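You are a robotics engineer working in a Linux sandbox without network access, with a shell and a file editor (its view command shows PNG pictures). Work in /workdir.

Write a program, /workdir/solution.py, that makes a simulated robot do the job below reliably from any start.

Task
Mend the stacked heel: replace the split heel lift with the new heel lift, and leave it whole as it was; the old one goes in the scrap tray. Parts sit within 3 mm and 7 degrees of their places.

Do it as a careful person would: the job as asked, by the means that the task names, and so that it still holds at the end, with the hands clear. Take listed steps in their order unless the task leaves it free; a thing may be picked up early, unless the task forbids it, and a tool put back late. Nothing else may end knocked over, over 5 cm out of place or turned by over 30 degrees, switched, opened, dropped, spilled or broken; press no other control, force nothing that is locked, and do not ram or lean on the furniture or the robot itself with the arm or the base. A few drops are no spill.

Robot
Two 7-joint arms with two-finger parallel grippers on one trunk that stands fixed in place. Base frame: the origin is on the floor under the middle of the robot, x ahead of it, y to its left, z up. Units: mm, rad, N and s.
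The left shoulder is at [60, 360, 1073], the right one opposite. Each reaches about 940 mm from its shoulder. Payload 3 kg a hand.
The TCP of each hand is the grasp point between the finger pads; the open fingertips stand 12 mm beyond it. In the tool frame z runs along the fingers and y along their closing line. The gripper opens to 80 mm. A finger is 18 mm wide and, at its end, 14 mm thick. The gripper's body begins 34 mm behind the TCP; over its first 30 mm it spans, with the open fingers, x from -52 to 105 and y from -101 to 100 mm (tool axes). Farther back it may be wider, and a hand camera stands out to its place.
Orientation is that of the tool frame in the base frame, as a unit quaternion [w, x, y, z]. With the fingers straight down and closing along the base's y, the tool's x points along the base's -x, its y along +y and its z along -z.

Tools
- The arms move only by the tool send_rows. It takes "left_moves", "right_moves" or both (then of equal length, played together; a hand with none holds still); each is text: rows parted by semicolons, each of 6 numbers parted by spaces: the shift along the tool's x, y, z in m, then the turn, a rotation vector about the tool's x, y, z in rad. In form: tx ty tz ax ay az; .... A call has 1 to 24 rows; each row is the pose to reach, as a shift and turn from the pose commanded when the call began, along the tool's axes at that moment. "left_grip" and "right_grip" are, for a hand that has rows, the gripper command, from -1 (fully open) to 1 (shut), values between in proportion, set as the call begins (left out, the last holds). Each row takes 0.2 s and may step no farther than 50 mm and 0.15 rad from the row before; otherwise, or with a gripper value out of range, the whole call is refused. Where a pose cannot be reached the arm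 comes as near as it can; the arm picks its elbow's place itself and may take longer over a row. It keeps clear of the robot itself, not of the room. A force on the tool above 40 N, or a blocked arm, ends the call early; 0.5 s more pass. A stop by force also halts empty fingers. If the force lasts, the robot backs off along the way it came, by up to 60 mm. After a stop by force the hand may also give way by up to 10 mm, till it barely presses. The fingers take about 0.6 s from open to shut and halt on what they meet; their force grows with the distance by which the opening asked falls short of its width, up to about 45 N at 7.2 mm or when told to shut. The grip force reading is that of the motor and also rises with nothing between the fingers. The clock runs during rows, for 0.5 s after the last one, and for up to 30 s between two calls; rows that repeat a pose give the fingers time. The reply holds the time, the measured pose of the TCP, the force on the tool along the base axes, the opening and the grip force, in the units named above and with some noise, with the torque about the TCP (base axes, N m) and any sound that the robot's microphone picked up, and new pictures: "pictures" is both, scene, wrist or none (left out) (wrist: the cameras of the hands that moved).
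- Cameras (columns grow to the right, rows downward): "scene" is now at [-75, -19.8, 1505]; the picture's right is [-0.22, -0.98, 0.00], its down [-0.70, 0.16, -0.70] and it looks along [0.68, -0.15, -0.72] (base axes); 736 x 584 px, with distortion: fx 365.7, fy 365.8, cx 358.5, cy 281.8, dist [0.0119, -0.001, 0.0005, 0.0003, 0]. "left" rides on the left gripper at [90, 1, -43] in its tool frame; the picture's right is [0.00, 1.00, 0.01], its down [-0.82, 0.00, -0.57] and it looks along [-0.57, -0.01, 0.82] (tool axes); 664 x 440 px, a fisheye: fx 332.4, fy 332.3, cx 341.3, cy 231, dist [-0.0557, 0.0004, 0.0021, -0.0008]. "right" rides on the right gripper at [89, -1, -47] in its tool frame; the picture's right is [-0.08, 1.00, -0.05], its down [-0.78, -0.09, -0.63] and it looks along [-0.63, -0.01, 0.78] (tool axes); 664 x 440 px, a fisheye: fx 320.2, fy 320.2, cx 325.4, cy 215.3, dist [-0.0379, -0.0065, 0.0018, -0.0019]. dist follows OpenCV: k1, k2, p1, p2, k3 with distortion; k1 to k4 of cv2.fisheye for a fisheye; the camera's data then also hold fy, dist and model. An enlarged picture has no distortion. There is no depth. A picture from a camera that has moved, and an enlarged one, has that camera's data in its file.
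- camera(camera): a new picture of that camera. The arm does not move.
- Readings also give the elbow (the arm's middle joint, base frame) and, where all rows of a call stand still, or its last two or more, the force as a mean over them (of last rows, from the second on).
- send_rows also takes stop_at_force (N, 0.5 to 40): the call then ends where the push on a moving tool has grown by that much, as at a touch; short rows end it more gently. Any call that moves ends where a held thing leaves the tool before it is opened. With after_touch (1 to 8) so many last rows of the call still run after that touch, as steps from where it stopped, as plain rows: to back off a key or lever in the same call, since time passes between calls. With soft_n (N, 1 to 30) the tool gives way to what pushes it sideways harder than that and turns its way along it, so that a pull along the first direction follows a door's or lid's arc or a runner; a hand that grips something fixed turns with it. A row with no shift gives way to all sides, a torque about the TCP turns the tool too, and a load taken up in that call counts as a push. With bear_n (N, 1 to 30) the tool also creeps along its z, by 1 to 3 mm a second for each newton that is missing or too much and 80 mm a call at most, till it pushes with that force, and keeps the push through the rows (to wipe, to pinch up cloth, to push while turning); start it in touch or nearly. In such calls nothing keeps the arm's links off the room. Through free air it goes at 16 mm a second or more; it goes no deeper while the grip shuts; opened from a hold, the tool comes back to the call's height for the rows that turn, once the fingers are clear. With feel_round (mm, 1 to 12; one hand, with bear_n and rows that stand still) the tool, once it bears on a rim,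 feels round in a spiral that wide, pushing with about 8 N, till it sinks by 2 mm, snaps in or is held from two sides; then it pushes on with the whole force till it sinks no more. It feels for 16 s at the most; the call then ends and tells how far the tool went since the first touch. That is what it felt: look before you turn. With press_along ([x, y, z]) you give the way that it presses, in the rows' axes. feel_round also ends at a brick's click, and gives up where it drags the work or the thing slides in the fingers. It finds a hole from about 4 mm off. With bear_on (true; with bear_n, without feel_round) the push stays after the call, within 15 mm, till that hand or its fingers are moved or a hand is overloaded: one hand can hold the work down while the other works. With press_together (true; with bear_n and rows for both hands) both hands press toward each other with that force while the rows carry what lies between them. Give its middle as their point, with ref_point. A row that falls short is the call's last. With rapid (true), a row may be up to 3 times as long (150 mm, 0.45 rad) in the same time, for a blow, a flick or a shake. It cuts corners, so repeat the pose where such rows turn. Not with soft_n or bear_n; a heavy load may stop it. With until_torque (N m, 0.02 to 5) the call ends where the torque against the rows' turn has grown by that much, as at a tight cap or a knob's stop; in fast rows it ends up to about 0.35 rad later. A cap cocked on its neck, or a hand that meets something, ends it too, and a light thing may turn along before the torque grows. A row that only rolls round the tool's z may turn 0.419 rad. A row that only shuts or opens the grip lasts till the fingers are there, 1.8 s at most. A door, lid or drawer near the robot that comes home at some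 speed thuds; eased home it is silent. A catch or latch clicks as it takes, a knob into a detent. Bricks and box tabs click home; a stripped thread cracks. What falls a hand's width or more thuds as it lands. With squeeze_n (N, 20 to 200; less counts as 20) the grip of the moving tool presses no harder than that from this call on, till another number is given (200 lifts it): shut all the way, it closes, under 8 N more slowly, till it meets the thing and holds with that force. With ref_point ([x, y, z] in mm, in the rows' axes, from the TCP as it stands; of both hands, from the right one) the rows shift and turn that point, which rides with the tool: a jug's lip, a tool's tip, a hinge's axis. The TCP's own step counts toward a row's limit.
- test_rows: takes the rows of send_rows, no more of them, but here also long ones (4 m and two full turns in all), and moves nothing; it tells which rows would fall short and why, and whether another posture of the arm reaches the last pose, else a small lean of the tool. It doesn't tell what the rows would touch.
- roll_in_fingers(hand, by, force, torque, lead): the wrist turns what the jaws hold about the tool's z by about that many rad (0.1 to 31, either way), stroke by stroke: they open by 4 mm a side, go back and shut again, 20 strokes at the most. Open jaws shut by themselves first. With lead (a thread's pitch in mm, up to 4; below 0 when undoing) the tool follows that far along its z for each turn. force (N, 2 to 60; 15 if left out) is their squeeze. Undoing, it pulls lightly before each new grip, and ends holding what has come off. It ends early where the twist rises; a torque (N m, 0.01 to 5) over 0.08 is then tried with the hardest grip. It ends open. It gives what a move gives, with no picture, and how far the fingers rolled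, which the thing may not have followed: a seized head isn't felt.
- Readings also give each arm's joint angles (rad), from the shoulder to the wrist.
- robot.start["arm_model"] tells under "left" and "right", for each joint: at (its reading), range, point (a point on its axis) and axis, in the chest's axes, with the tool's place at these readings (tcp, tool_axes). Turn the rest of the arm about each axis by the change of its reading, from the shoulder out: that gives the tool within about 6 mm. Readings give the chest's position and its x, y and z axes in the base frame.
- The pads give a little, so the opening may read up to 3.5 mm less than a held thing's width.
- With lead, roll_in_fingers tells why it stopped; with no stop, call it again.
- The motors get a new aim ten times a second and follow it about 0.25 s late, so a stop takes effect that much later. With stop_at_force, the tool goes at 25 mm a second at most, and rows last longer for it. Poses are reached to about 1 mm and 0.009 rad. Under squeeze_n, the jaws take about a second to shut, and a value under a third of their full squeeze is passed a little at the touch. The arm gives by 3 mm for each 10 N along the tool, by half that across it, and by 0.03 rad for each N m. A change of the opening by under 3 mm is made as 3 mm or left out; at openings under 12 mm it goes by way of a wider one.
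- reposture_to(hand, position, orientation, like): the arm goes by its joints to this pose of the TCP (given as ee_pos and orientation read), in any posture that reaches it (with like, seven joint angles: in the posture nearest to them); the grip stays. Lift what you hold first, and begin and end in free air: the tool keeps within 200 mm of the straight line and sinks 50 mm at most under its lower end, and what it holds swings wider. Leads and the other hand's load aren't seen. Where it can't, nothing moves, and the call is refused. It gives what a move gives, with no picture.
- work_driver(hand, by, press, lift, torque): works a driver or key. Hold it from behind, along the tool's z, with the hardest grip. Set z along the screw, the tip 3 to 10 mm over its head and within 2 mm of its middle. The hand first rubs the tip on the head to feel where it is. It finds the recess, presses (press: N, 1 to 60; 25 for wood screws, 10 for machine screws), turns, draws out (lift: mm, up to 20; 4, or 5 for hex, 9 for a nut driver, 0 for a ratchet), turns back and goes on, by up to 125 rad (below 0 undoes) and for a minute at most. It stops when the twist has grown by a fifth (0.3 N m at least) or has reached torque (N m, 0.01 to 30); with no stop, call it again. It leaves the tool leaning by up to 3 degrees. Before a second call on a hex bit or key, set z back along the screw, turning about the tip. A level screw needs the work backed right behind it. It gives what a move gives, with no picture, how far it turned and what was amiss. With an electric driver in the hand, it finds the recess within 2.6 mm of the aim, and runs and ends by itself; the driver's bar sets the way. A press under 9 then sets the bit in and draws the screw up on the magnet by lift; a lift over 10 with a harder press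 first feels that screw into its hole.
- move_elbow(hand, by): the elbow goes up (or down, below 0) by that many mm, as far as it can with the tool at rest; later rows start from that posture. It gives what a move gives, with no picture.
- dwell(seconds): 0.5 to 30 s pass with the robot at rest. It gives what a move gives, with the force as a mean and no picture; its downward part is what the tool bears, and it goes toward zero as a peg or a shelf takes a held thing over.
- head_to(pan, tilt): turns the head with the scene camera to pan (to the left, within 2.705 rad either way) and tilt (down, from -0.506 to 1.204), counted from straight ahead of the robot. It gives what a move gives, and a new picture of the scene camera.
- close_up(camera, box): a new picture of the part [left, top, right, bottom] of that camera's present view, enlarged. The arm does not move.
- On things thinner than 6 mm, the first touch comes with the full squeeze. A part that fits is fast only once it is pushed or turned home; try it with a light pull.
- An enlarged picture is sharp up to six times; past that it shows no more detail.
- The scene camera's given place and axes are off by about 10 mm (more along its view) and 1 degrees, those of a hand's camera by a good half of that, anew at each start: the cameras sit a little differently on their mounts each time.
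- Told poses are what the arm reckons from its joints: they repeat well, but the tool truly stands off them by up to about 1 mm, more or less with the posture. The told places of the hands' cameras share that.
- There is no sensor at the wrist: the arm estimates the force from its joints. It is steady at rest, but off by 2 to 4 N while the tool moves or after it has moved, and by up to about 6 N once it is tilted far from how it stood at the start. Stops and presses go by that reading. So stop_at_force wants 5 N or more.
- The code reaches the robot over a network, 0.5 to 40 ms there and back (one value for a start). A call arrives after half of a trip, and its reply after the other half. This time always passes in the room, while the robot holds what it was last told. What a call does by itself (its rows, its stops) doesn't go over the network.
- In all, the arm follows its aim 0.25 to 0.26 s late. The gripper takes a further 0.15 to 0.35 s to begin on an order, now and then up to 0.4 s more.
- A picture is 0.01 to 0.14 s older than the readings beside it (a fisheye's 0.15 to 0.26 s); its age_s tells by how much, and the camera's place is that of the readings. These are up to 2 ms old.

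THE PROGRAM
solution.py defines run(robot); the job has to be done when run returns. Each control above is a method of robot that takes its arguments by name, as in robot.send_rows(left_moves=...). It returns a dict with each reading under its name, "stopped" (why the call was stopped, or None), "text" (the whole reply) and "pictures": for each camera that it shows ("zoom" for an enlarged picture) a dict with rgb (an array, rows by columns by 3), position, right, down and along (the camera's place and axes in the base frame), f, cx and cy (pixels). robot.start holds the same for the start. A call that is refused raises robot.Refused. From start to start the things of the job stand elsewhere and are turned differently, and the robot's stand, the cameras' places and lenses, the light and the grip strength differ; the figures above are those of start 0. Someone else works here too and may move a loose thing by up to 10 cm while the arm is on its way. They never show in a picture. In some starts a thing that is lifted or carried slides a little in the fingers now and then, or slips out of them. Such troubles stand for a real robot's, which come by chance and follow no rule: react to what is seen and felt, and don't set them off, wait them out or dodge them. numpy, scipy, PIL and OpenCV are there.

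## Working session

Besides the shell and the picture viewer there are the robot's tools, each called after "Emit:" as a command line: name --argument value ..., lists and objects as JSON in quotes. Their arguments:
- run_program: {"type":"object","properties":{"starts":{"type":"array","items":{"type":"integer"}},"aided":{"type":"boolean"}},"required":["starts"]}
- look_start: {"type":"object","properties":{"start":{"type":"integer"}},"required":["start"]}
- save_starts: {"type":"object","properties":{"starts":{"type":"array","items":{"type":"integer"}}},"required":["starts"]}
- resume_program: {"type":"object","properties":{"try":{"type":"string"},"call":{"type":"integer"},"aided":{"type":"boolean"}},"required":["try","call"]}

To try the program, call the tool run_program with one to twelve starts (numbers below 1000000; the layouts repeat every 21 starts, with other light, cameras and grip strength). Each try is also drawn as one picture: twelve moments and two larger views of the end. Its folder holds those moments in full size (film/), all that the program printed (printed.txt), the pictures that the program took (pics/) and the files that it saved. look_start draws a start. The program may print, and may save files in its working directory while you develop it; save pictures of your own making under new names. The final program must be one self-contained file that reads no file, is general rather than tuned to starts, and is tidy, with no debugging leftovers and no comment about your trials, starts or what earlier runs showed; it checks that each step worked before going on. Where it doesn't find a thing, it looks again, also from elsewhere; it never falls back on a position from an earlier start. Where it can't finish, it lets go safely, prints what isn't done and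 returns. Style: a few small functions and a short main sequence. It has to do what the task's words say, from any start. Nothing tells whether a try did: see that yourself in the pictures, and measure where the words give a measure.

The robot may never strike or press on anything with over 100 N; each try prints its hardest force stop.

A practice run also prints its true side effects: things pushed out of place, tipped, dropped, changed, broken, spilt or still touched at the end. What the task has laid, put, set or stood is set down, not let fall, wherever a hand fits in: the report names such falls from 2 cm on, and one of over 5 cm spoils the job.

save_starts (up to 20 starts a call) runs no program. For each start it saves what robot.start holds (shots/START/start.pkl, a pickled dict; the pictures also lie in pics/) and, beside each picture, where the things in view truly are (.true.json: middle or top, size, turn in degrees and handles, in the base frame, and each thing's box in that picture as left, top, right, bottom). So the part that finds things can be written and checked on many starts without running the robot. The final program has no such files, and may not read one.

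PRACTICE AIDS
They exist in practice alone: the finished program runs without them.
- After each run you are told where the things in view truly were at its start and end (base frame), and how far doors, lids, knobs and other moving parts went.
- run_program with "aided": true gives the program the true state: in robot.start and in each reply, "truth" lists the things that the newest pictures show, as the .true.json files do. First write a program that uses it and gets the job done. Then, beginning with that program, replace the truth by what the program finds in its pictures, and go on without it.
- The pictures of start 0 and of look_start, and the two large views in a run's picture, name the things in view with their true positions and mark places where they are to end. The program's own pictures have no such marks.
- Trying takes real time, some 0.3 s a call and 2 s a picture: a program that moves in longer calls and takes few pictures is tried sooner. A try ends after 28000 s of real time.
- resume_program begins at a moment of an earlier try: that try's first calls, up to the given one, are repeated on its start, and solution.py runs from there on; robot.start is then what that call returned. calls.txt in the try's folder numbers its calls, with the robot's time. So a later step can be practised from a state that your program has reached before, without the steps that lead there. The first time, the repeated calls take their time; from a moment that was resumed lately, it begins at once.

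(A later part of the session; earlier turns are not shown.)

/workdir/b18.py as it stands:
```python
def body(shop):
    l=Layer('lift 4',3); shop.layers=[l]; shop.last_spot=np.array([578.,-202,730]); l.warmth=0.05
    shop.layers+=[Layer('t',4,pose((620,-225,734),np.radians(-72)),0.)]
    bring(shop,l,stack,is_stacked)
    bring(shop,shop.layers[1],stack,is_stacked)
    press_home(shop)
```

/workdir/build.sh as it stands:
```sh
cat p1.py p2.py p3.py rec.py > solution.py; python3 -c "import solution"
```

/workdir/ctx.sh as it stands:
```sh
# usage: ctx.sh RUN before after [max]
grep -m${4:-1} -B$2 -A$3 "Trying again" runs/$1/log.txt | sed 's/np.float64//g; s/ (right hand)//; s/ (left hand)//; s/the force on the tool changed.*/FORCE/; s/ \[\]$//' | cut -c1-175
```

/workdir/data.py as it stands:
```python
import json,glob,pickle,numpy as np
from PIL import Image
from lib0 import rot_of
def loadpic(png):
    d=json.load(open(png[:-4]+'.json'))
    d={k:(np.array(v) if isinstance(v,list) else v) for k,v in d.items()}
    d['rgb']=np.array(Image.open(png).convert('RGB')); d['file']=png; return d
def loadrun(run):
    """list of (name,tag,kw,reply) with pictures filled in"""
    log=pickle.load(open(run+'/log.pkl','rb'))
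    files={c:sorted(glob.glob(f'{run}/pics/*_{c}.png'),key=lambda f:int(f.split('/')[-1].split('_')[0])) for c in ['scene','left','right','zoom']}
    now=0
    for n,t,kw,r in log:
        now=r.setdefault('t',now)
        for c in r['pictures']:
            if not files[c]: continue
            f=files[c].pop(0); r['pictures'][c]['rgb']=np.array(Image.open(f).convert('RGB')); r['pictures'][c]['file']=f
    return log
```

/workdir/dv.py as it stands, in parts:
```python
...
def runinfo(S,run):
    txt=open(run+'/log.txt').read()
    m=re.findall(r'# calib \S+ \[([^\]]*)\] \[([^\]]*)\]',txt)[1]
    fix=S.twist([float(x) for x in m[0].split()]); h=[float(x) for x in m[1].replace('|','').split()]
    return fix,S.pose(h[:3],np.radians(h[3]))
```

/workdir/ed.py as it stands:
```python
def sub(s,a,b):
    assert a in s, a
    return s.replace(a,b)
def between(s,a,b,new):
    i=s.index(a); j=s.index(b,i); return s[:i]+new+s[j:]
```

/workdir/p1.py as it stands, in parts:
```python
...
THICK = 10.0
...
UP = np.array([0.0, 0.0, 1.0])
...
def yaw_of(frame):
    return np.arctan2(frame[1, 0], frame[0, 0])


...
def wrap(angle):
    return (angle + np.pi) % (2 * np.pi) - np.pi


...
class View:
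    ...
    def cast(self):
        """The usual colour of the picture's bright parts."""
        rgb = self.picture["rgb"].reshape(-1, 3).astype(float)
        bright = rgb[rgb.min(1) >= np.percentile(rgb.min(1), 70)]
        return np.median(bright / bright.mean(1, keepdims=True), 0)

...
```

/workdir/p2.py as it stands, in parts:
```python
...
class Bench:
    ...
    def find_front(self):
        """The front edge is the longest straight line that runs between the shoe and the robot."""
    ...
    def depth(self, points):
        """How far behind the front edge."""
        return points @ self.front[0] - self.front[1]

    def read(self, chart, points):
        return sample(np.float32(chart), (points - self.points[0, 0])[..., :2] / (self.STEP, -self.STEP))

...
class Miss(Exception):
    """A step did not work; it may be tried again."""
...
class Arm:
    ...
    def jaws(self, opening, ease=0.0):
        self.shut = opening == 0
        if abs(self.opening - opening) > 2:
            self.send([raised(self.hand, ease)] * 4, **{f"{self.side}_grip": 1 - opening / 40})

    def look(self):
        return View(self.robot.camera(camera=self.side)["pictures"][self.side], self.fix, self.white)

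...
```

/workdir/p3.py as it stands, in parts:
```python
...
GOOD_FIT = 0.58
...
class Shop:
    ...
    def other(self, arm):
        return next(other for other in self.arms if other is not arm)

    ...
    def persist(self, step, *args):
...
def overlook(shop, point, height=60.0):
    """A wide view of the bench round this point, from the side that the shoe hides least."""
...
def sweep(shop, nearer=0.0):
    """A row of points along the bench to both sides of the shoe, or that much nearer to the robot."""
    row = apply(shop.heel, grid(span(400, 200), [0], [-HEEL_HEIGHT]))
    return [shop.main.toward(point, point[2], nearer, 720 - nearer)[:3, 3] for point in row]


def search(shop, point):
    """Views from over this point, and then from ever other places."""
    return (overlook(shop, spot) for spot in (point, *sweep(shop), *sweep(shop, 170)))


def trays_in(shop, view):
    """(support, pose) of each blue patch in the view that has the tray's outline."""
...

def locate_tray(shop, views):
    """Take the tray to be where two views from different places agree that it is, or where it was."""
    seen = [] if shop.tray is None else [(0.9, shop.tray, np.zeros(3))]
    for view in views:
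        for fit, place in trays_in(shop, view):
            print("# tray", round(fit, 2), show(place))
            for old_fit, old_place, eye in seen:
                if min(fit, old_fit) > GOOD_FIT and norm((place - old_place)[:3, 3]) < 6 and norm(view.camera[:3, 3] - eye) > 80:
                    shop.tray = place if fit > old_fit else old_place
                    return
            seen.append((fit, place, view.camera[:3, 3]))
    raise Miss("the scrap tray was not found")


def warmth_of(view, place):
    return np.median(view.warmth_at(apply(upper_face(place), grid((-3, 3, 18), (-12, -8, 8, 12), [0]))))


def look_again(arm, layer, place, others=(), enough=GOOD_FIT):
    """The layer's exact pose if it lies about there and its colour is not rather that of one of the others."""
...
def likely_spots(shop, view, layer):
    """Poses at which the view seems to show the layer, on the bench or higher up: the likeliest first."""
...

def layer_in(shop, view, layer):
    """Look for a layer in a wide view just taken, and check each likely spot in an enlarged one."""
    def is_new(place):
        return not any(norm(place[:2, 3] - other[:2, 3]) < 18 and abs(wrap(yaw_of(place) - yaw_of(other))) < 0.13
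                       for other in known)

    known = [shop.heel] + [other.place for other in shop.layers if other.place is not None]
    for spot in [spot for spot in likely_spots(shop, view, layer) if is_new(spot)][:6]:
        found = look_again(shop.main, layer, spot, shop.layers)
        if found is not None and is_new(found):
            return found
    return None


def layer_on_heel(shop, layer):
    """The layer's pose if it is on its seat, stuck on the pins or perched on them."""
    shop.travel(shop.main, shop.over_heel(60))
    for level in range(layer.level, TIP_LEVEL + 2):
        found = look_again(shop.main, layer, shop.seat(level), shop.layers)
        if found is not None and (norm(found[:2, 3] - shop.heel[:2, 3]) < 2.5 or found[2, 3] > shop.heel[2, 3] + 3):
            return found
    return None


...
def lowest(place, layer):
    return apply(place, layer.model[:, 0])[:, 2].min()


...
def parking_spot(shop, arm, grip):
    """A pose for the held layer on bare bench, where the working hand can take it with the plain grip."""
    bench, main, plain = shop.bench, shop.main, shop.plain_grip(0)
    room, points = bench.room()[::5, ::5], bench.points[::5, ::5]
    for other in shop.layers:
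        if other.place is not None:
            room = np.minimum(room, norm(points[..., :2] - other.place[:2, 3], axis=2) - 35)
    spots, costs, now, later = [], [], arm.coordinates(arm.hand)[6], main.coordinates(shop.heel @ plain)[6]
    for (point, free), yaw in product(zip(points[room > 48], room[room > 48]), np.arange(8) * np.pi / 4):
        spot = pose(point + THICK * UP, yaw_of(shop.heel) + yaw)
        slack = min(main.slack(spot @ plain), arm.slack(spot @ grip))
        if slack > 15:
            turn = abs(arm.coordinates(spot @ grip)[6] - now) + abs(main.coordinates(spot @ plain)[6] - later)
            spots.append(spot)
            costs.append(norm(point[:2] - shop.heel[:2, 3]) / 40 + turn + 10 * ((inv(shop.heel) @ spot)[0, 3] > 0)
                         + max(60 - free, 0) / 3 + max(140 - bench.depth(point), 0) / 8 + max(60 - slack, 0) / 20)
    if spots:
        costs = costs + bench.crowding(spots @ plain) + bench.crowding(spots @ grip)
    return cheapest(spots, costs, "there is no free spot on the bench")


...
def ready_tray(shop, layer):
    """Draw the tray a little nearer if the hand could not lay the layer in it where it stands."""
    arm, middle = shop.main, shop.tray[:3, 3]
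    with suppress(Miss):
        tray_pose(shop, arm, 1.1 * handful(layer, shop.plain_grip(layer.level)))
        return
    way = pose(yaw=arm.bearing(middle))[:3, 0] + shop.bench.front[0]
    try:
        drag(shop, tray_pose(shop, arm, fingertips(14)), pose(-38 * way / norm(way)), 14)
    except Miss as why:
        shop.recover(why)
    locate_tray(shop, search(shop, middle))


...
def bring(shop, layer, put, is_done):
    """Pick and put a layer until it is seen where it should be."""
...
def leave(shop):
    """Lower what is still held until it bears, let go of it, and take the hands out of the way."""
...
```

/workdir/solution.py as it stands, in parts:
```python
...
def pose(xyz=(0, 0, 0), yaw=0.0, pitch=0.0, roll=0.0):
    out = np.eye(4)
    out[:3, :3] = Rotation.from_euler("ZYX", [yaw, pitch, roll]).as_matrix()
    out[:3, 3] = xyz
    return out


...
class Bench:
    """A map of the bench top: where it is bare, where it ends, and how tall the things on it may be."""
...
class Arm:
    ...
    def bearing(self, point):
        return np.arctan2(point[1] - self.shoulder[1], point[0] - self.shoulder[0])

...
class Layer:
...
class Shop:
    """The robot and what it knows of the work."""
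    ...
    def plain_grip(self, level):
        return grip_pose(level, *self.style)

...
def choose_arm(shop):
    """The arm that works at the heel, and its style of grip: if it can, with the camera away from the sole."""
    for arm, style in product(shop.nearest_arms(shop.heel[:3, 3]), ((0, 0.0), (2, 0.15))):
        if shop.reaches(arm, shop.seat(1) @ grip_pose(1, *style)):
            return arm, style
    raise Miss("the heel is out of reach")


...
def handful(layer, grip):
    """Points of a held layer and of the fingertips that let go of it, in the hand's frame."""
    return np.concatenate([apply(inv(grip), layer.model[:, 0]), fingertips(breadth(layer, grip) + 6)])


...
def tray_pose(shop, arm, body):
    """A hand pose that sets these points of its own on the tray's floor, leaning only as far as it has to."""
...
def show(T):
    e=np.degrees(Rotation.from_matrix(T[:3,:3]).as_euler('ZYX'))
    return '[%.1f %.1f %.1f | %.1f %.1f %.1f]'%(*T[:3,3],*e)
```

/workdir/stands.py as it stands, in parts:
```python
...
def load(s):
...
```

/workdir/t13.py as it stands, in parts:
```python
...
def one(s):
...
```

```bash
cd /workdir && grep -n "tray" runs/029_start49/log.txt | cut -c1-150 | head -30; n=$(grep -n "get into the tray" runs/029_start49/log.txt | tail -1 | cut -d: -f1); sed -n "$((n-3)),$((n+22))p" runs/029_start49/log.txt | sed 's/np.float64//g' | cut -c1-200;  n=$(grep -n "get into the tray" runs/029_start49/log.txt | head -1 | cut -d: -f1); sed -n "$((n)),$((n+10))p" runs/029_start49/log.txt | sed 's/np.float64//g' | cut -c1-200
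```

```text
34:# tray 0.0 [522.0 799.4 754.6 | 127.7 0.0 0.0]
35:# tray 0.65 [842.6 25.5 754.6 | 151.3 0.0 0.0]
36:# tray 0.97 [843.0 24.5 754.6 | 151.2 0.0 0.0]
39:# tray 0.0 [541.7 813.4 754.6 | 127.7 0.0 0.0]
40:# tray 0.27 [515.3 793.1 754.6 | 128.5 0.0 0.0]
44:# tray 0.36 [839.1 17.3 754.6 | 151.1 0.0 0.0]
46:# tray 0.66 [838.5 21.5 754.6 | -27.6 0.0 0.0]
51:# cost 129.2 of 2957 the hand can't get into the tray
60:# tray 1.0 [800.4 15.3 754.6 | -29.1 0.0 0.0]
62:# tray 0.0 [535.0 808.9 754.6 | 130.0 0.0 0.0]
63:# tray 0.0 [522.1 797.7 754.6 | 130.0 0.0 0.0]
67:# tray 1.0 [800.5 17.6 754.6 | 150.4 0.0 0.0]
69:# tray 0.99 [798.8 16.3 754.6 | -29.4 0.0 0.0]
150:# cost 73.0 of 7636 the hand can't get into the tray
163:# tray 1.0 [796.1 19.6 754.6 | -28.9 0.0 0.0]
274:# tray 1.0 [794.5 19.4 754.6 | -29.2 0.0 0.0]
# left 293.2 [715.6 219.3 856.6 | -51.1 0.0 0.0] -> [715.4 219.2 856.0 | -51.1 0.3 -0.1] [-0.5, 0.8, 2.0] 67.3 0.1  []
# left 294.9 [715.4 219.2 856.0 | -51.1 0.3 -0.1] -> [715.4 219.2 856.1 | -51.1 0.3 -0.1] [-0.6, 0.9, 2.1] 54.0 44.5  []
# left 298.3 [715.4 219.2 904.1 | -51.1 0.3 -0.1] -> [715.8 219.4 904.5 | -51.1 0.3 -0.1] [0.8, -0.5, -0.2] 54.0 43.9  []
# cost 73.0 of 7636 the hand can't get into the tray
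# carry [187, 187, 187, 187, 187, 187, 187, 187, 187, 187, 187]
# left 307.0 [793.8 12.8 915.6 | 63.1 -16.9 -17.7] -> [794.0 12.5 915.3 | 62.9 -16.8 -17.5] [0.5, 1.2, 0.6] 54.0 43.8  []
# left 312.5 [793.8 12.8 794.2 | 63.1 -16.9 -17.7] -> [793.9 13.3 794.6 | 63.3 -17.1 -17.7] [0.8, 0.5, 1.8] 54.0 44.0  []
# in hand split lift 0.86 [2.7 -0.2 2.3 | -0.1 0.1 -0.1] was [2.9 -0.2 2.5 | 0.0 0.3 -0.1]
# left 314.3 [793.8 12.8 770.8 | 63.1 -16.9 -17.7] -> [794.2 12.4 771.1 | 63.4 -16.6 -18.1] [0.4, 0.7, 1.2] 54.0 43.3  []
# left 317.0 [793.8 12.8 757.3 | 63.1 -16.9 -17.7] -> [793.7 13.0 757.8 | 62.7 -17.1 -17.5] [-0.8, 1.4, 2.8] 54.0 44.1  []
# left 318.9 [793.7 13.0 759.3 | 62.7 -17.1 -17.5] -> [793.6 12.9 758.8 | 62.6 -17.1 -17.3] [-0.6, 1.3, 2.3] 61.8 0.0  []
# left 320.6 [793.6 12.9 823.8 | 62.6 -17.1 -17.3] -> [793.2 13.0 823.5 | 62.7 -17.1 -17.5] [0.5, 0.7, 0.2] 61.8 0.0  []
#   fits [(0.36), (0.36), (0.3)]
# again split lift 0.36 [792.3 9.6 751.8 | 60.0 -9.0 6.7] 0.06 0.06
# left 324.5 [793.2 13.0 943.6 | 62.7 -17.1 -17.5] -> [793.0 13.5 943.8 | 62.7 -17.1 -17.5] [0.6, 0.5, 0.4] 61.8 0.1  []
# left 328.4 [685.5 28.6 1003.6 | -27.9 6.3 0.0] -> [685.9 28.3 1003.6 | -27.9 6.1 0.0] [-0.4, -0.7, -0.4] 61.8 0.1  []
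# tray 1.0 [796.1 19.6 754.6 | -28.9 0.0 0.0]
# left 330.6 [679.0 20.5 1003.6 | -28.7 6.9 0.0] -> [678.5 20.9 1003.6 | -28.6 7.0 -0.1] [1.1, 0.3, 2.3] 61.8 0.0  []
# cands [0.8, 0.61, 0.51, 0.46, 0.45, 0.43, 0.43, 0.39, 0.38, 0.38, 0.56, 0.56, 0.53, 0.51, 0.64, 0.56, 0.58, 0.52]
#   fits [(0.88)]
# again split lift 0.88 [794.7 13.3 742.1 | 56.6 0.0 0.0] 0.06 0.06
# grip 26.2 left [3.0 0.0 3.0 | 0.0 0.0 0.0]
# left 337.9 [678.5 20.9 1003.6 | -28.6 7.0 -0.1] -> [678.7 20.4 1003.3 | -28.8 6.9 0.0] [0.3, -0.4, 1.6] 65.9 0.0  []
# left 341.7 [467.6 497.1 943.6 | -97.7 0.0 0.0] -> [466.1 497.4 944.1 | -97.5 0.1 -0.2] [1.0, -0.5, 2.1] 65.9 0.1  []
# left 347.5 [467.6 497.1 817.2 | -97.7 0.0 0.0] -> [468.5 496.2 816.7 | -97.5 -0.3 0.0] [0.2, 0.7, 0.7] 65.9 0.1  []
#   fits [(0.83)]
# cost 129.2 of 2957 the hand can't get into the tray
# left 146.0 [372.2 533.0 1004.6 | 28.9 20.2 -0.0] -> [372.6 532.7 1004.7 | 28.9 20.2 -0.0] [1.4, -0.9, 0.5] 14.1 0.1  []
# left 150.9 [785.4 4.2 943.6 | 65.0 -16.9 -17.7] -> [784.9 4.4 941.8 | 64.9 -16.9 -17.9] [-0.5, 0.6, 1.7] 14.1 0.1  []
# left 158.7 [785.4 4.2 764.3 | 65.0 -16.9 -17.7] -> [785.4 5.1 764.8 | 65.1 -17.1 -17.5] [0.4, 0.2, 1.0] 14.1 0.0  []
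# left 160.0 [785.4 4.2 744.3 | 65.0 -16.9 -17.7] -> [785.9 5.1 762.9 | 65.1 -17.1 -17.5] [0.0, 1.1, 1.5] 14.1 0.1 stopped in row 4 (left hand): the force on the tool changed by as much as w []
# left 162.7 [748.2 0.1 760.4 | 65.1 -17.1 -17.5] -> [747.3 -0.6 761.7 | 65.1 -17.1 -17.5] [0.8, 1.6, 1.8] 14.1 0.0  []
# left 165.1 [747.3 -0.6 943.6 | 65.1 -17.1 -17.5] -> [747.7 -0.1 942.7 | 65.1 -17.1 -17.5] [-0.2, 0.8, 0.8] 14.1 0.2  []
# left 167.2 [747.7 -0.1 942.7 | 65.1 -17.1 -17.5] -> [747.8 -0.2 942.7 | 65.2 -17.2 -17.6] [0.0, 0.7, 0.8] 79.5 0.1  []
# left 171.1 [711.7 43.5 1003.6 | -25.9 1.6 0.0] -> [712.5 43.5 1004.0 | -26.2 1.6 -0.3] [0.5, 0.5, 1.0] 79.5 0.0  []
# tray 1.0 [800.4 15.3 754.6 | -29.1 0.0 0.0]
# left 176.7 [372.6 564.7 1003.6 | 33.2 20.1 0.0] -> [369.5 563.2 1004.6 | 33.3 20.2 0.1] [0.4, -1.1, 1.2] 79.5 0.1  []
```

```bash
cd /workdir && cat t16.py | head -50; cat harness.py; cat rec.py; cat ed.py; cat b18.py; grep "calib\|front" runs/029_start49/log.txt | cut -c1-160
```

```text
import os,types,time,io,contextlib,numpy as np
import solution as S
from stands import load
done={}
for s in sorted(int(x) for x in os.listdir('shots')):
    st,T,_=load(s)
    if not all(k in T for k in ('heel scrap','new heel lift')): continue
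    key=tuple(np.round(T['rubber heel tip'][0][:2]/8))+(s%21,)
    if key in done: continue
    done[key]=1
    shop=S.Shop(types.SimpleNamespace(start=st))
    P=lambda n,z:S.pose(T[n][0]+(0,0,z),np.radians(T[n][1]))
    shop.heel=P('rubber heel tip',5); shop.tray=P('heel scrap',22); shop.main,shop.style=S.choose_arm(shop)
    b=shop.bench=S.Bench(shop.heel); b.points=np.zeros((2,2,3)); b.tops=np.zeros((2,2)); b.bare=np.ones((2,2),bool)
    new=S.Layer('n',1,P('new heel lift',5)@S.pose((2.5,0,0)))
    c,arm,g=S.choose_grip(shop,new)
    a=shop.main; a.grip=shop.plain_grip(1); a.reply=dict(a.reply); a.reply[a.side+'_grip_width']=54
    t=time.time(); o=io.StringIO()
    with contextlib.redirect_stdout(o):
        try: h=S.show(S.tray_pose(shop,a,new))
        except S.Miss: h='NONE'
    tc=float(o.getvalue().split()[2]) if h!='NONE' else 999
    if c>15 or tc>25: print(s,a.side[0],shop.style[0],'new',int(a.distance(new.place[:3,3])),round(c),arm and arm.side[0],'tray',int(a.distance(shop.tray[:3,3])),tc,h,'%.1fs'%(time.time()-t))
print(len(done))
"""python3 harness.py RUN BODYFILE -> solution.py that rebuilds the shop of RUN (for resume_program) and runs body(shop)"""
import sys,pickle,os,numpy as np
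os.system('sh build.sh')
import solution as S, dv
run='runs/'+sys.argv[1]; fix,heel=dv.runinfo(S,run); st=pickle.load(open(run+'/log.pkl','rb'))[0][3]
am={s:{'point':[[float(v) for v in st['arm_model'][s]['point'][0]]]} for s in ('left','right')}
src=''.join(open(f).read() for f in ('p1.py','p2.py','p3.py'))+f'''
def run(robot):
    st=dict(robot.dwell(seconds=0.5)); st['arm_model']={am}; st['chest position']={[float(v) for v in st['chest position']]}
    st['pictures']={{c:robot.camera(camera=c)['pictures'][c] for c in ('left','right')}}
    robot.start=st
    shop=Shop(robot); shop.heel=np.array({heel.tolist()}); a=shop.right
    a.fix=np.array({fix.tolist()}); a.calibrated=True; a.white=a.look().cast()
    a.jaws(80); shop.bench=Bench(shop.heel)
    [overlook(shop, point, 130) for point in sweep(shop, 690)]; shop.bench.find_front()
    try: body(shop)
    except Miss as why: print('Not done',why)
'''+open(sys.argv[2]).read()+open('rec.py').read()
open('solution.py','w').write(src)

import sys as _sys, pickle as _pickle
class _Rec:
    """development wrapper: logs every call"""
    def __init__(s,robot):
        s._r=robot; s.start=robot.start; s.Refused=robot.Refused; s.log=[]; s.tag=''
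        s._keep('start',{},robot.start)
    def _keep(s,name,kw,r):
        d={k:v for k,v in r.items() if k!='pictures'}
        d['pictures']={c:{k:v for k,v in p.items() if k!='rgb'} for c,p in r.get('pictures',{}).items()}
        s.log.append((name,s.tag,kw,d))
    def __getattr__(s,name):
        def f(**kw):
            r=getattr(s._r,name)(**kw); s._keep(name,kw,r); return r
        return f
_run=run
def run(robot):
    r=_Rec(robot); old=_sys.stdout; _sys.stdout=open('log.txt','w')
    try: _run(r)
    finally:
        _sys.stdout.close(); _sys.stdout=old; _pickle.dump(r.log,open('log.pkl','wb'))
        print('\n'.join(l.strip().replace('Trying again','T').replace('did not arrive (stopped in','')[:85] for l in open('log.txt') if not l.startswith(('#',' ')))[-600:])
def show(T):
    e=np.degrees(Rotation.from_matrix(T[:3,:3]).as_euler('ZYX'))
    return '[%.1f %.1f %.1f | %.1f %.1f %.1f]'%(*T[:3,3],*e)
def sub(s,a,b):
    assert a in s, a
    return s.replace(a,b)
def between(s,a,b,new):
    i=s.index(a); j=s.index(b,i); return s[:i]+new+s[j:]
def body(shop):
    l=Layer('lift 4',3); shop.layers=[l]; shop.last_spot=np.array([578.,-202,730]); l.warmth=0.05
    shop.layers+=[Layer('t',4,pose((620,-225,734),np.radians(-72)),0.)]
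    bring(shop,l,stack,is_stacked)
    bring(shop,shop.layers[1],stack,is_stacked)
    press_home(shop)
# calib None [-2.0440e-01 -1.5106e+00 -1.5134e+00 -7.0000e-04  2.1000e-03  8.0000e-04] [713.5 221.5 879.4 | -51.1 0.0 0.0] 1.11
# calib None [-2.8980e-01  6.3310e-01 -5.0969e+00 -7.0000e-04  2.1000e-03  1.0000e-03] [713.5 221.5 883.6 | -51.1 0.0 0.0] 1.1
# front (array([ 0.7798844 ,  0.62592357, -0.        ]), np.float64(507.3286110163349)) 187.77257680892933
```

```bash
cd /workdir && cat > t17.py <<'E'
import os,types,time,io,contextlib,numpy as np
import solution as S
from stands import load
for s in (49,175,420007):
    st,T,_=load(s)
    print(s,{k:(v[0].round(),v[1]) for k,v in T.items() if k in('heel scrap','rubber heel tip')})
    shop=S.Shop(types.SimpleNamespace(start=st))
    P=lambda n,z:S.pose(T[n][0]+(0,0,z),np.radians(T[n][1]))
    shop.heel=P('rubber heel tip',5)@S.pose((2,0,0)); tray=P('heel scrap',22); shop.main,shop.style=S.choose_arm(shop)
    b=shop.bench=S.Bench(shop.heel); b.points=np.zeros((2,2,3)); b.tops=np.zeros((2,2)); b.bare=np.ones((2,2),bool)
    a=shop.main; l=S.Layer('n',1)
    way=S.pose(yaw=a.bearing(tray[:3,3]))[:3,0]+np.array([.78,.626,0]); way/=np.linalg.norm(way)
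    for d in (0,10,20,25,30,38):
      for k in (1.1,1):
        shop.tray=S.pose(-d*way)@tray
        o=io.StringIO()
        with contextlib.redirect_stdout(o):
            try: h=S.show(S.tray_pose(shop,a,k*S.handful(l,shop.plain_grip(1))))
            except S.Miss: h='NONE'
        print(d,k,o.getvalue()[:22].strip(),h)
E
python3 t17.py
```

```text
49 {'rubber heel tip': (array([714., 221., 879.]), -51.0), 'heel scrap': (array([845.,  26., 733.]), -29.0)}
0 1.1  NONE
0 1  NONE
10 1.1  NONE
10 1  NONE
20 1.1 # cost 89.5 of 2803 th [812.8 12.3 768.4 | 67.2 -24.8 -27.6]
20 1 # cost 86.5 of 3995 th [798.9 16.8 765.2 | 67.2 -24.8 -27.6]
25 1.1 # cost 86.2 of 3341 th [798.5 16.8 768.4 | 67.2 -24.8 -27.6]
25 1 # cost 84.5 of 4668 th [794.0 16.1 765.2 | 67.2 -24.8 -27.6]
30 1.1 # cost 76.4 of 3818 th [806.5 17.5 768.4 | 67.2 -24.8 -27.6]
30 1 # cost 72.2 of 5427 th [806.3 16.1 765.2 | 67.2 -24.8 -27.6]
38 1.1 # cost 67.7 of 4800 th [788.4 14.9 761.3 | 32.4 -23.4 -6.7]
38 1 # cost 64.1 of 6817 th [783.7 14.3 758.7 | 32.4 -23.4 -6.7]
175 {'rubber heel tip': (array([714., 221., 875.]), -51.0), 'heel scrap': (array([845.,  26., 729.]), -29.0)}
0 1.1  NONE
0 1  NONE
10 1.1  NONE
10 1  NONE
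20 1.1 # cost 89.5 of 2731 th [812.8 12.3 764.4 | 67.2 -24.8 -27.6]
20 1 # cost 86.5 of 3800 th [798.9 16.8 761.2 | 67.2 -24.8 -27.6]
25 1.1 # cost 86.2 of 3244 th [798.5 16.8 764.4 | 67.2 -24.8 -27.6]
25 1 # cost 84.5 of 4547 th [794.0 16.1 761.2 | 67.2 -24.8 -27.6]
30 1.1 # cost 76.4 of 3710 th [806.5 17.5 764.4 | 67.2 -24.8 -27.6]
30 1 # cost 72.3 of 5250 th [806.3 16.1 761.2 | 67.2 -24.8 -27.6]
38 1.1 # cost 67.7 of 4731 th [788.4 14.9 757.3 | 32.4 -23.4 -6.7]
38 1 # cost 64.1 of 6637 th [783.7 14.3 754.7 | 32.4 -23.4 -6.7]
420007 {'rubber heel tip': (array([714., 221., 878.]), -51.0), 'heel scrap': (array([845.,  26., 732.]), -29.0)}
0 1.1  NONE
0 1  NONE
10 1.1  NONE
10 1  NONE
20 1.1 # cost 89.5 of 2788 th [812.8 12.3 767.4 | 67.2 -24.8 -27.6]
20 1 # cost 86.5 of 3941 th [798.9 16.8 764.2 | 67.2 -24.8 -27.6]
25 1.1 # cost 86.2 of 3323 th [798.5 16.8 767.4 | 67.2 -24.8 -27.6]
25 1 # cost 84.5 of 4644 th [794.0 16.1 764.2 | 67.2 -24.8 -27.6]
30 1.1 # cost 76.4 of 3786 th [806.5 17.5 767.4 | 67.2 -24.8 -27.6]
30 1 # cost 72.3 of 5389 th [806.3 16.1 764.2 | 67.2 -24.8 -27.6]
38 1.1 # cost 67.7 of 4794 th [788.4 14.9 760.3 | 32.4 -23.4 -6.7]
38 1 # cost 64.1 of 6767 th [783.7 14.3 757.7 | 32.4 -23.4 -6.7]
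```

```bash
cd /workdir && cat > e3.py <<'E'
from ed import *
s=open('p3.py').read()
s=between(s,'def layer_in(','def layer_on_heel','''def layer_in(shop, view, layer):
    """Look for a layer in a wide view just taken, and check each likely spot in an enlarged one."""
    def same(place, other, sight, gap):
        return norm(np.cross((place - other)[:3, 3], sight)) < gap * norm(sight) and place[:2, 0] @ other[:2, 0] > 0.99

    def is_new(place):
        others = [other.place for other in shop.layers if other.place is not None]
        sight = (place - view.camera)[:3, 3]
        return not same(place, shop.heel, UP, 18) and not any(same(place, other, sight, 6) for other in others)

    for spot in [spot for spot in likely_spots(shop, view, layer) if is_new(spot)][:6]:
        found = look_again(shop.main, layer, spot, shop.layers)
        if found is not None and is_new(found) and lowest(found, layer) > shop.bench.height - THICK:
            return found
    return None


''')
s=sub(s,'''gap * norm(sight) and place[:2, 0] @ other[:2, 0] > 0.99''','''gap * norm(sight) and abs(wrap(yaw_of(place) - yaw_of(other))) < 0.13''')
s=sub(s,'''        return norm(np.cross((place - other)[:3, 3], sight)) < gap * norm(sight) and abs(wrap(yaw_of(place) - yaw_of(other))) < 0.13''',
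'''        apart = norm(np.cross((place - other)[:3, 3], sight)) / norm(sight)
        return apart < gap and abs(wrap(yaw_of(place) - yaw_of(other))) < 0.13''')
s=between(s,'def locate_tray(','def warmth_of','''def locate_tray(shop, views):
    """Take the tray to be where views from two places agree that it is; near where it was, one good view will do."""
    seen = [] if shop.tray is None else [(0.9, shop.tray, np.zeros(3))]
    for view in views:
        for fit, place in trays_in(shop, view):
            print("# tray", round(fit, 2), show(place))
            for old_fit, old_place, eye in seen:
                agree = norm((place - old_place)[:3, 3]) < (120 if old_place is shop.tray and fit > old_fit else 6)
                if agree and min(fit, old_fit) > GOOD_FIT and norm(view.camera[:3, 3] - eye) > 80:
                    shop.tray = place if fit > old_fit else old_place
                    return
            seen.append((fit, place, view.camera[:3, 3]))
    raise Miss("the scrap tray was not found")


''')
s=sub(s,'pose(-38 * way','pose(-33 * way')
s=sub(s,'max(140 - bench.depth(point), 0) / 8','(max(190 - bench.depth(point), 0) / 35) ** 2')
open('p3.py','w').write(s)
E
python3 e3.py; sh build.sh; cat dv.py | head -40; cat runs/021_start22/calls.txt | sed -n '1,3p'; grep -n "left the tool" runs/021_start22/calls.txt runs/029_start114/calls.txt | cut -c1-200
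```

```text
from data import *
import cv2,time
def overlay(S,view,model,place,scale=1):
    im=np.ascontiguousarray((255*(view.picture['rgb']/255.)**0.7).astype('u1'))
    pts,px,n,g=S.edge_matches(view,model,place,0.5)
    for p,gg in zip(view.project(S.apply(place,pts)),g):
        cv2.circle(im,tuple(np.int32(np.clip(p,-1e4,1e4)*16)),24,(0,255,0) if abs(gg)<0.3 else (255,0,0),-1,cv2.LINE_AA,4)
    return im
def save(ims,out,cols,size=480):
    rows=(len(ims)+cols-1)//cols; M=Image.new('RGB',(size*cols,size*rows))
    for k,i in enumerate(ims):
        i=Image.fromarray(np.uint8(i)); s=size/max(i.size); M.paste(i.resize((int(i.width*s),int(i.height*s)),Image.LANCZOS),((k%cols)*size,(k//cols)*size))
    M.save(out)
def truepose(S,t):
    L=t['size'][0]
    return S.pose(t['centre'],np.radians(t['yaw']))@S.pose((L/2-26,0,5))
def find(r,name): return [t for t in r['truth'] if t['name']==name][0]
def fmt(S,T):
    u=S.untwist(T); return '[%.2f %.2f %.2f | %.2f %.2f %.2f]'%(*u[:3],*np.degrees(u[3:]))
import re
def runinfo(S,run):
    txt=open(run+'/log.txt').read()
    m=re.findall(r'# calib \S+ \[([^\]]*)\] \[([^\]]*)\]',txt)[1]
    fix=S.twist([float(x) for x in m[0].split()]); h=[float(x) for x in m[1].replace('|','').split()]
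    return fix,S.pose(h[:3],np.radians(h[3]))
1 3.6 s send_rows
2 4.5 s send_rows
3 5.5 s head_to
```

```bash
cd /workdir && cat > harness.py <<'E'
"""python3 harness.py RUN BODYFILE -> solution.py that rebuilds the shop of RUN (for resume_program) and runs body(shop)"""
import sys,pickle,os,numpy as np
os.system('sh build.sh')
import solution as S, dv
run='runs/'+sys.argv[1]; fix,heel=dv.runinfo(S,run); st=pickle.load(open(run+'/log.pkl','rb'))[0][3]
am={s:{'point':[[float(v) for v in st['arm_model'][s]['point'][0]]]} for s in ('left','right')}
src=''.join(open(f).read() for f in ('p1.py','p2.py','p3.py'))+f'''
def run(robot):
    st=dict(robot.dwell(seconds=0.5)); st['arm_model']={am}; st['chest position']={[float(v) for v in st['chest position']]}
    st['pictures']={{c:robot.camera(camera=c)['pictures'][c] for c in ('left','right','scene')}}
    st['left_joint angles'],st['right_joint angles']={[float(v) for v in st['left_joint angles']]},{[float(v) for v in st['right_joint angles']]}
    robot.start=st
    shop=Shop(robot); shop.heel=np.array({heel.tolist()}); shop.main,shop.style=choose_arm(shop); a=shop.main
    a.fix=np.array({fix.tolist()}); a.calibrated=True; a.white=a.look().cast()
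    a.jaws(80); shop.bench=Bench(shop.heel)
    views=[overlook(shop, point, 130) for point in sweep(shop)]; shop.bench.find_front()
    locate_tray(shop, chain(views, search(shop, shop.bench.centre)))
    try: body(shop)
    except Miss as why: print('Not done',why)
    leave(shop)
'''+open(sys.argv[2]).read()+open('rec.py').read()
open('solution.py','w').write(src)
E
cat > findcall.py <<'E'
import sys,pickle
log=pickle.load(open('runs/'+sys.argv[1]+'/log.pkl','rb'))
for i,(n,_,kw,r) in enumerate(log):
    if r.get('stopped') and 'left the tool' in r['stopped']: print(i,r['t'])
E
python3 findcall.py 021_start22; python3 findcall.py 029_start114; grep "# again" runs/021_start22/log.txt | cut -c1-120 | head -14;  grep "# again\|Trying" runs/029_start114/log.txt | cut -c1-120 | head -14; grep -c . runs/021_start22/calls.txt
```

```text
105 230.5
48 129.3
158 360.5
# again new lift 0.77 [690.8 -71.3 741.9 | 144.0 0.0 0.0] 0.12 None
# again rubber tip 0.96 [711.7 -262.4 871.6 | -87.4 0.0 0.0] -0.04 None
# again rubber tip 0.91 [711.9 -262.3 871.6 | -87.5 0.0 0.0] -0.04 -0.04
# again rubber tip 0.87 [625.1 -162.8 725.8 | -66.7 0.0 0.0] -0.04 -0.04
# again lift 4 0.82 [712.0 -262.3 861.5 | -87.5 0.0 0.0] 0.03 None
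# again lift 4 0.85 [711.8 -262.0 861.3 | -87.5 0.0 0.0] 0.04 0.03
# again lift 4 0.76 [649.6 61.6 726.6 | -50.7 0.0 0.0] -0.02 0.03
# again lift 3 0.77 [711.8 -262.5 851.3 | -87.4 0.0 0.0] 0.31 None
# again lift 3 0.79 [711.5 -262.6 850.8 | -87.5 0.0 0.0] 0.31 0.31
# again lift 3 0.84 [588.5 -25.1 725.7 | -53.5 0.0 0.0] 0.31 0.31
# again split lift 0.74 [711.7 -262.7 841.4 | -87.5 0.0 0.0] -0.02 None
# again split lift 0.73 [711.5 -262.6 841.4 | -87.5 0.0 0.0] -0.02 -0.02
# again split lift 0.7 [680.1 -569.1 722.2 | 44.2 -0.4 180.0] -0.03 -0.02
# again new lift 0.86 [691.0 -72.4 739.3 | 144.1 0.0 0.0] 0.1 0.12
# again new lift 0.81 [-3.0 639.0 744.5 | -25.3 0.0 0.0] 0.15 None
# again rubber tip 0.95 [315.9 702.1 874.8 | -1.2 0.0 0.0] -0.04 None
# again rubber tip 0.93 [315.7 701.9 874.7 | -1.2 0.0 0.0] -0.03 -0.04
Trying again: the left hand did not arrive (stopped in row 6 (left hand): the held thing left the tool; the commanded po
# again rubber tip 0.94 [315.9 702.2 875.0 | -1.3 0.0 0.0] -0.03 -0.04
# again rubber tip 0.94 [315.9 702.0 874.9 | -1.3 0.0 0.0] -0.04 -0.04
# again rubber tip 0.94 [315.9 702.1 874.8 | -1.2 0.0 0.0] -0.03 -0.04
# again rubber tip 0.87 [192.2 677.0 729.3 | -1.8 0.0 0.0] -0.03 -0.04
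# again lift 4 0.79 [316.0 702.1 864.8 | -1.2 0.0 0.0] 0.03 None
# again lift 4 0.86 [315.8 702.0 864.4 | -1.1 0.0 0.0] 0.05 0.03
# again lift 4 0.83 [104.5 702.2 729.6 | -1.3 0.0 0.0] 0.04 0.03
# again lift 3 0.84 [316.2 702.2 854.6 | -1.2 0.0 0.0] 0.47 None
# again lift 3 0.77 [316.5 701.9 854.1 | -1.1 0.0 0.0] 0.46 0.47
# again lift 3 0.82 [-108.7 702.6 728.7 | -1.0 0.0 0.0] 0.44 0.47
201
```

```bash
cd /workdir && cat > b22.py <<'E'
def body(shop):
    P=lambda x,y,z,a:pose((x,y,z),np.radians(a))
    up=[Layer('lift 3',2,P(588.5,-25.1,725.7,-53.5),0.31),Layer('lift 4',3,P(649.6,61.6,726.6,-50.7),0.03),Layer('rubber tip',4,P(625.1,-162.8,725.8,-66.7),-0.04)]
    split=Layer('split lift',1,None,-0.02); new=Layer('new lift',1,P(690.8,-71.3,741.9,144),0.12)
    shop.layers=[*up,split,new]; shop.last_spot=np.array([690.,-530,900])
    bring(shop, split, scrap, is_scrapped)
    for layer in (new, *up):
        bring(shop, layer, stack, is_stacked)
    shop.persist(press_home)
    shop.persist(check_scrap, split)
E
python3 harness.py 021_start22 b22.py; sed -n 104,106p runs/021_start22/calls.txt
```

```text
104 226.4 s send_rows
105 230.5 s send_rows
106 231.6 s send_rows
```

Emit:
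resume_program --try "021_start22" --call 105

```text
start 22: the program ran to its end; ended at 553 s after 160 calls; force stops 0; side effects: none; picture: runs/030_start22/film.png
truly, at the start (base frame, mm): heel lift middle [712.0, -259.0, 825.0], turned -88.0 degrees; new heel lift middle [693.0, -74.0, 734.0], turned 144.0 degrees; heel lift middle [712.0, -261.0, 845.0], turned -88.0 degrees; heel lift middle [712.0, -262.0, 855.0], turned -88.0 degrees; rubber heel tip middle [712.0, -263.0, 865.0], turned -88.0 degrees; split heel lift middle [712.0, -260.0, 835.0], turned -88.0 degrees; heel scrap top [691.0, -571.0, 719.0], turned -91.0 degrees; lift rest middle [694.0, -50.0, 722.0], turned -118.0 degrees
truly, at the end (base frame, mm): heel lift middle [712.0, -259.0, 825.0], turned -87.0 degrees; new heel lift middle [713.0, -260.0, 835.0], turned -87.0 degrees; heel lift middle [713.0, -261.0, 845.0], turned -88.0 degrees; heel lift middle [713.0, -263.0, 855.0], turned -88.0 degrees; rubber heel tip middle [712.0, -263.0, 865.0], turned -88.0 degrees; split heel lift middle [687.0, -583.0, 724.0], turned 44.0 degrees; heel scrap top [691.0, -571.0, 719.0], turned -91.0 degrees
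truly, parts that move: battery charger switch slides from 0 (shut) to 14 (open) mm: 0 at the start, 0 to 0 on the way, 0 at the end; cell charger lid turns from 0 (shut) to 105 (open) degrees: 99.3 at the start, 99.3 to 99.3 on the way, 99.3 at the end; cordless clothes steamer power slides from 0 (shut) to 14 (open) mm: 0 at the start, 0 to 0 on the way, 0 at the end
```

```bash
cd /workdir && grep -v "^# right\|^# left\|^#   fits" runs/030_start22/log.txt | sed 's/np.float64//g' | cut -c1-150 | head -40
```

```text
# tray 0.86 [691.0 -570.0 741.3 | 90.1 0.0 0.0]
# tray 1.0 [690.5 -571.2 741.3 | 89.0 0.0 0.0]
# cands [0.81, 0.44, 0.41, 0.39, 0.38, 0.37, 0.37, 0.37, 0.37, 0.36, 0.46, 0.45, 0.54, 0.49, 0.61, 0.53, 0.63, 0.52]
# again split lift 0.74 [680.1 -568.7 721.1 | 44.2 -0.3 -179.8] -0.03 -0.02
# grip 55.0 right [3.0 0.0 -13.0 | 0.0 0.0 180.0]
# drag 27.0 ('[680.1 -568.8 743.1 | 60.0 0.0 0.0]', '[10.4 -2.4 0.0 | 0.0 0.0 0.0]', 14)
# again split lift 0.83 [680.2 -569.5 720.1 | 44.3 -0.3 -179.8] -0.03 -0.02
# again split lift 0.89 [680.1 -569.9 720.0 | 44.3 -0.3 -179.8] -0.03 -0.02
# cost 34.9 of 21950 the hand can't get into the tray
# carry [174, 174]
# in hand split lift 0.85 [2.2 -0.7 -14.9 | 0.2 0.2 179.9] was [2.2 0.2 -14.4 | 0.1 -0.0 -179.9]
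# again split lift 0.81 [688.4 -581.7 720.4 | 43.8 0.0 180.0] -0.03 -0.02
# tray 1.0 [692.1 -570.9 741.3 | 90.2 0.0 0.0]
# grip 15.0 right [3.0 0.0 3.0 | -0.0 0.0 0.0]
# again new lift 0.88 [691.5 -72.0 740.7 | 144.2 0.0 0.0] 0.09 0.12
# again new lift 0.91 [691.5 -72.1 740.5 | 144.1 0.0 0.0] 0.12 0.12
# carry [171, 171, 171, 179, 179, 185, 185, 187, 187, 187, 187]
# in hand new lift 0.92 [2.7 0.6 3.7 | -0.4 0.1 -0.0] was [3.0 0.4 3.0 | -0.3 -0.0 0.0]
# again new lift 0.76 [712.8 -262.6 842.9 | -87.5 0.0 0.0] 0.13 0.12
# grip 0 right [3.0 0.0 3.0 | 0.0 0.0 0.0]
# again new lift 0.75 [712.4 -262.6 841.4 | -87.4 0.0 0.0] 0.13 0.12
# again new lift 0.78 [712.3 -262.5 841.0 | -87.5 0.0 0.0] 0.16 0.12
# carry [187]
# in hand new lift 0.95 [2.2 0.7 3.6 | -0.2 -0.2 -0.1] was [2.6 0.1 3.1 | -0.1 -0.4 0.1]
# again new lift 0.78 [712.4 -262.2 841.4 | -87.4 0.0 0.0] 0.12 0.12
# grip 10.3 right [3.0 -0.0 3.1 | -0.0 0.0 0.0]
# again lift 3 0.81 [588.0 -25.5 725.7 | -53.5 0.0 0.0] 0.31 0.31
# again lift 3 0.9 [588.3 -25.4 725.6 | -53.4 0.0 0.0] 0.32 0.31
# carry [114, 114, 126, 126, 126, 126, 126, 126, 177, 186, 187, 187, 187, 187]
# in hand lift 3 0.91 [3.1 0.7 3.2 | -0.2 -0.1 -0.2] was [2.9 0.8 3.1 | -0.1 -0.1 0.1]
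# again lift 3 0.78 [712.5 -262.3 851.6 | -87.7 0.0 0.0] 0.3 0.31
# grip 14.5 right [3.0 0.0 3.0 | 0.0 0.0 0.0]
# again lift 4 0.74 [649.8 61.0 726.4 | -50.6 0.0 0.0] -0.01 0.03
# again lift 4 0.89 [649.5 61.0 726.0 | -50.6 0.0 0.0] 0.01 0.03
# carry [179, 179, 179, 179, 179, 126, 126, 126, 126, 126, 126, 185, 186, 187, 187, 187]
# in hand lift 4 0.92 [3.1 0.8 2.9 | 0.1 -0.0 -0.5] was [3.1 -0.1 2.7 | 0.1 -0.3 -0.0]
# again lift 4 0.71 [712.5 -262.4 861.7 | -87.4 0.0 0.0] 0.0 0.03
# grip 7.0 right [3.0 -0.0 3.0 | -0.0 0.0 0.0]
# again rubber tip 0.92 [624.9 -162.9 725.8 | -66.7 0.0 0.0] -0.05 -0.04
# again rubber tip 0.94 [624.6 -163.0 725.7 | -66.7 0.0 0.0] -0.04 -0.04
```

```bash
cd /workdir; sh build.sh
```

```text
(no output)
```

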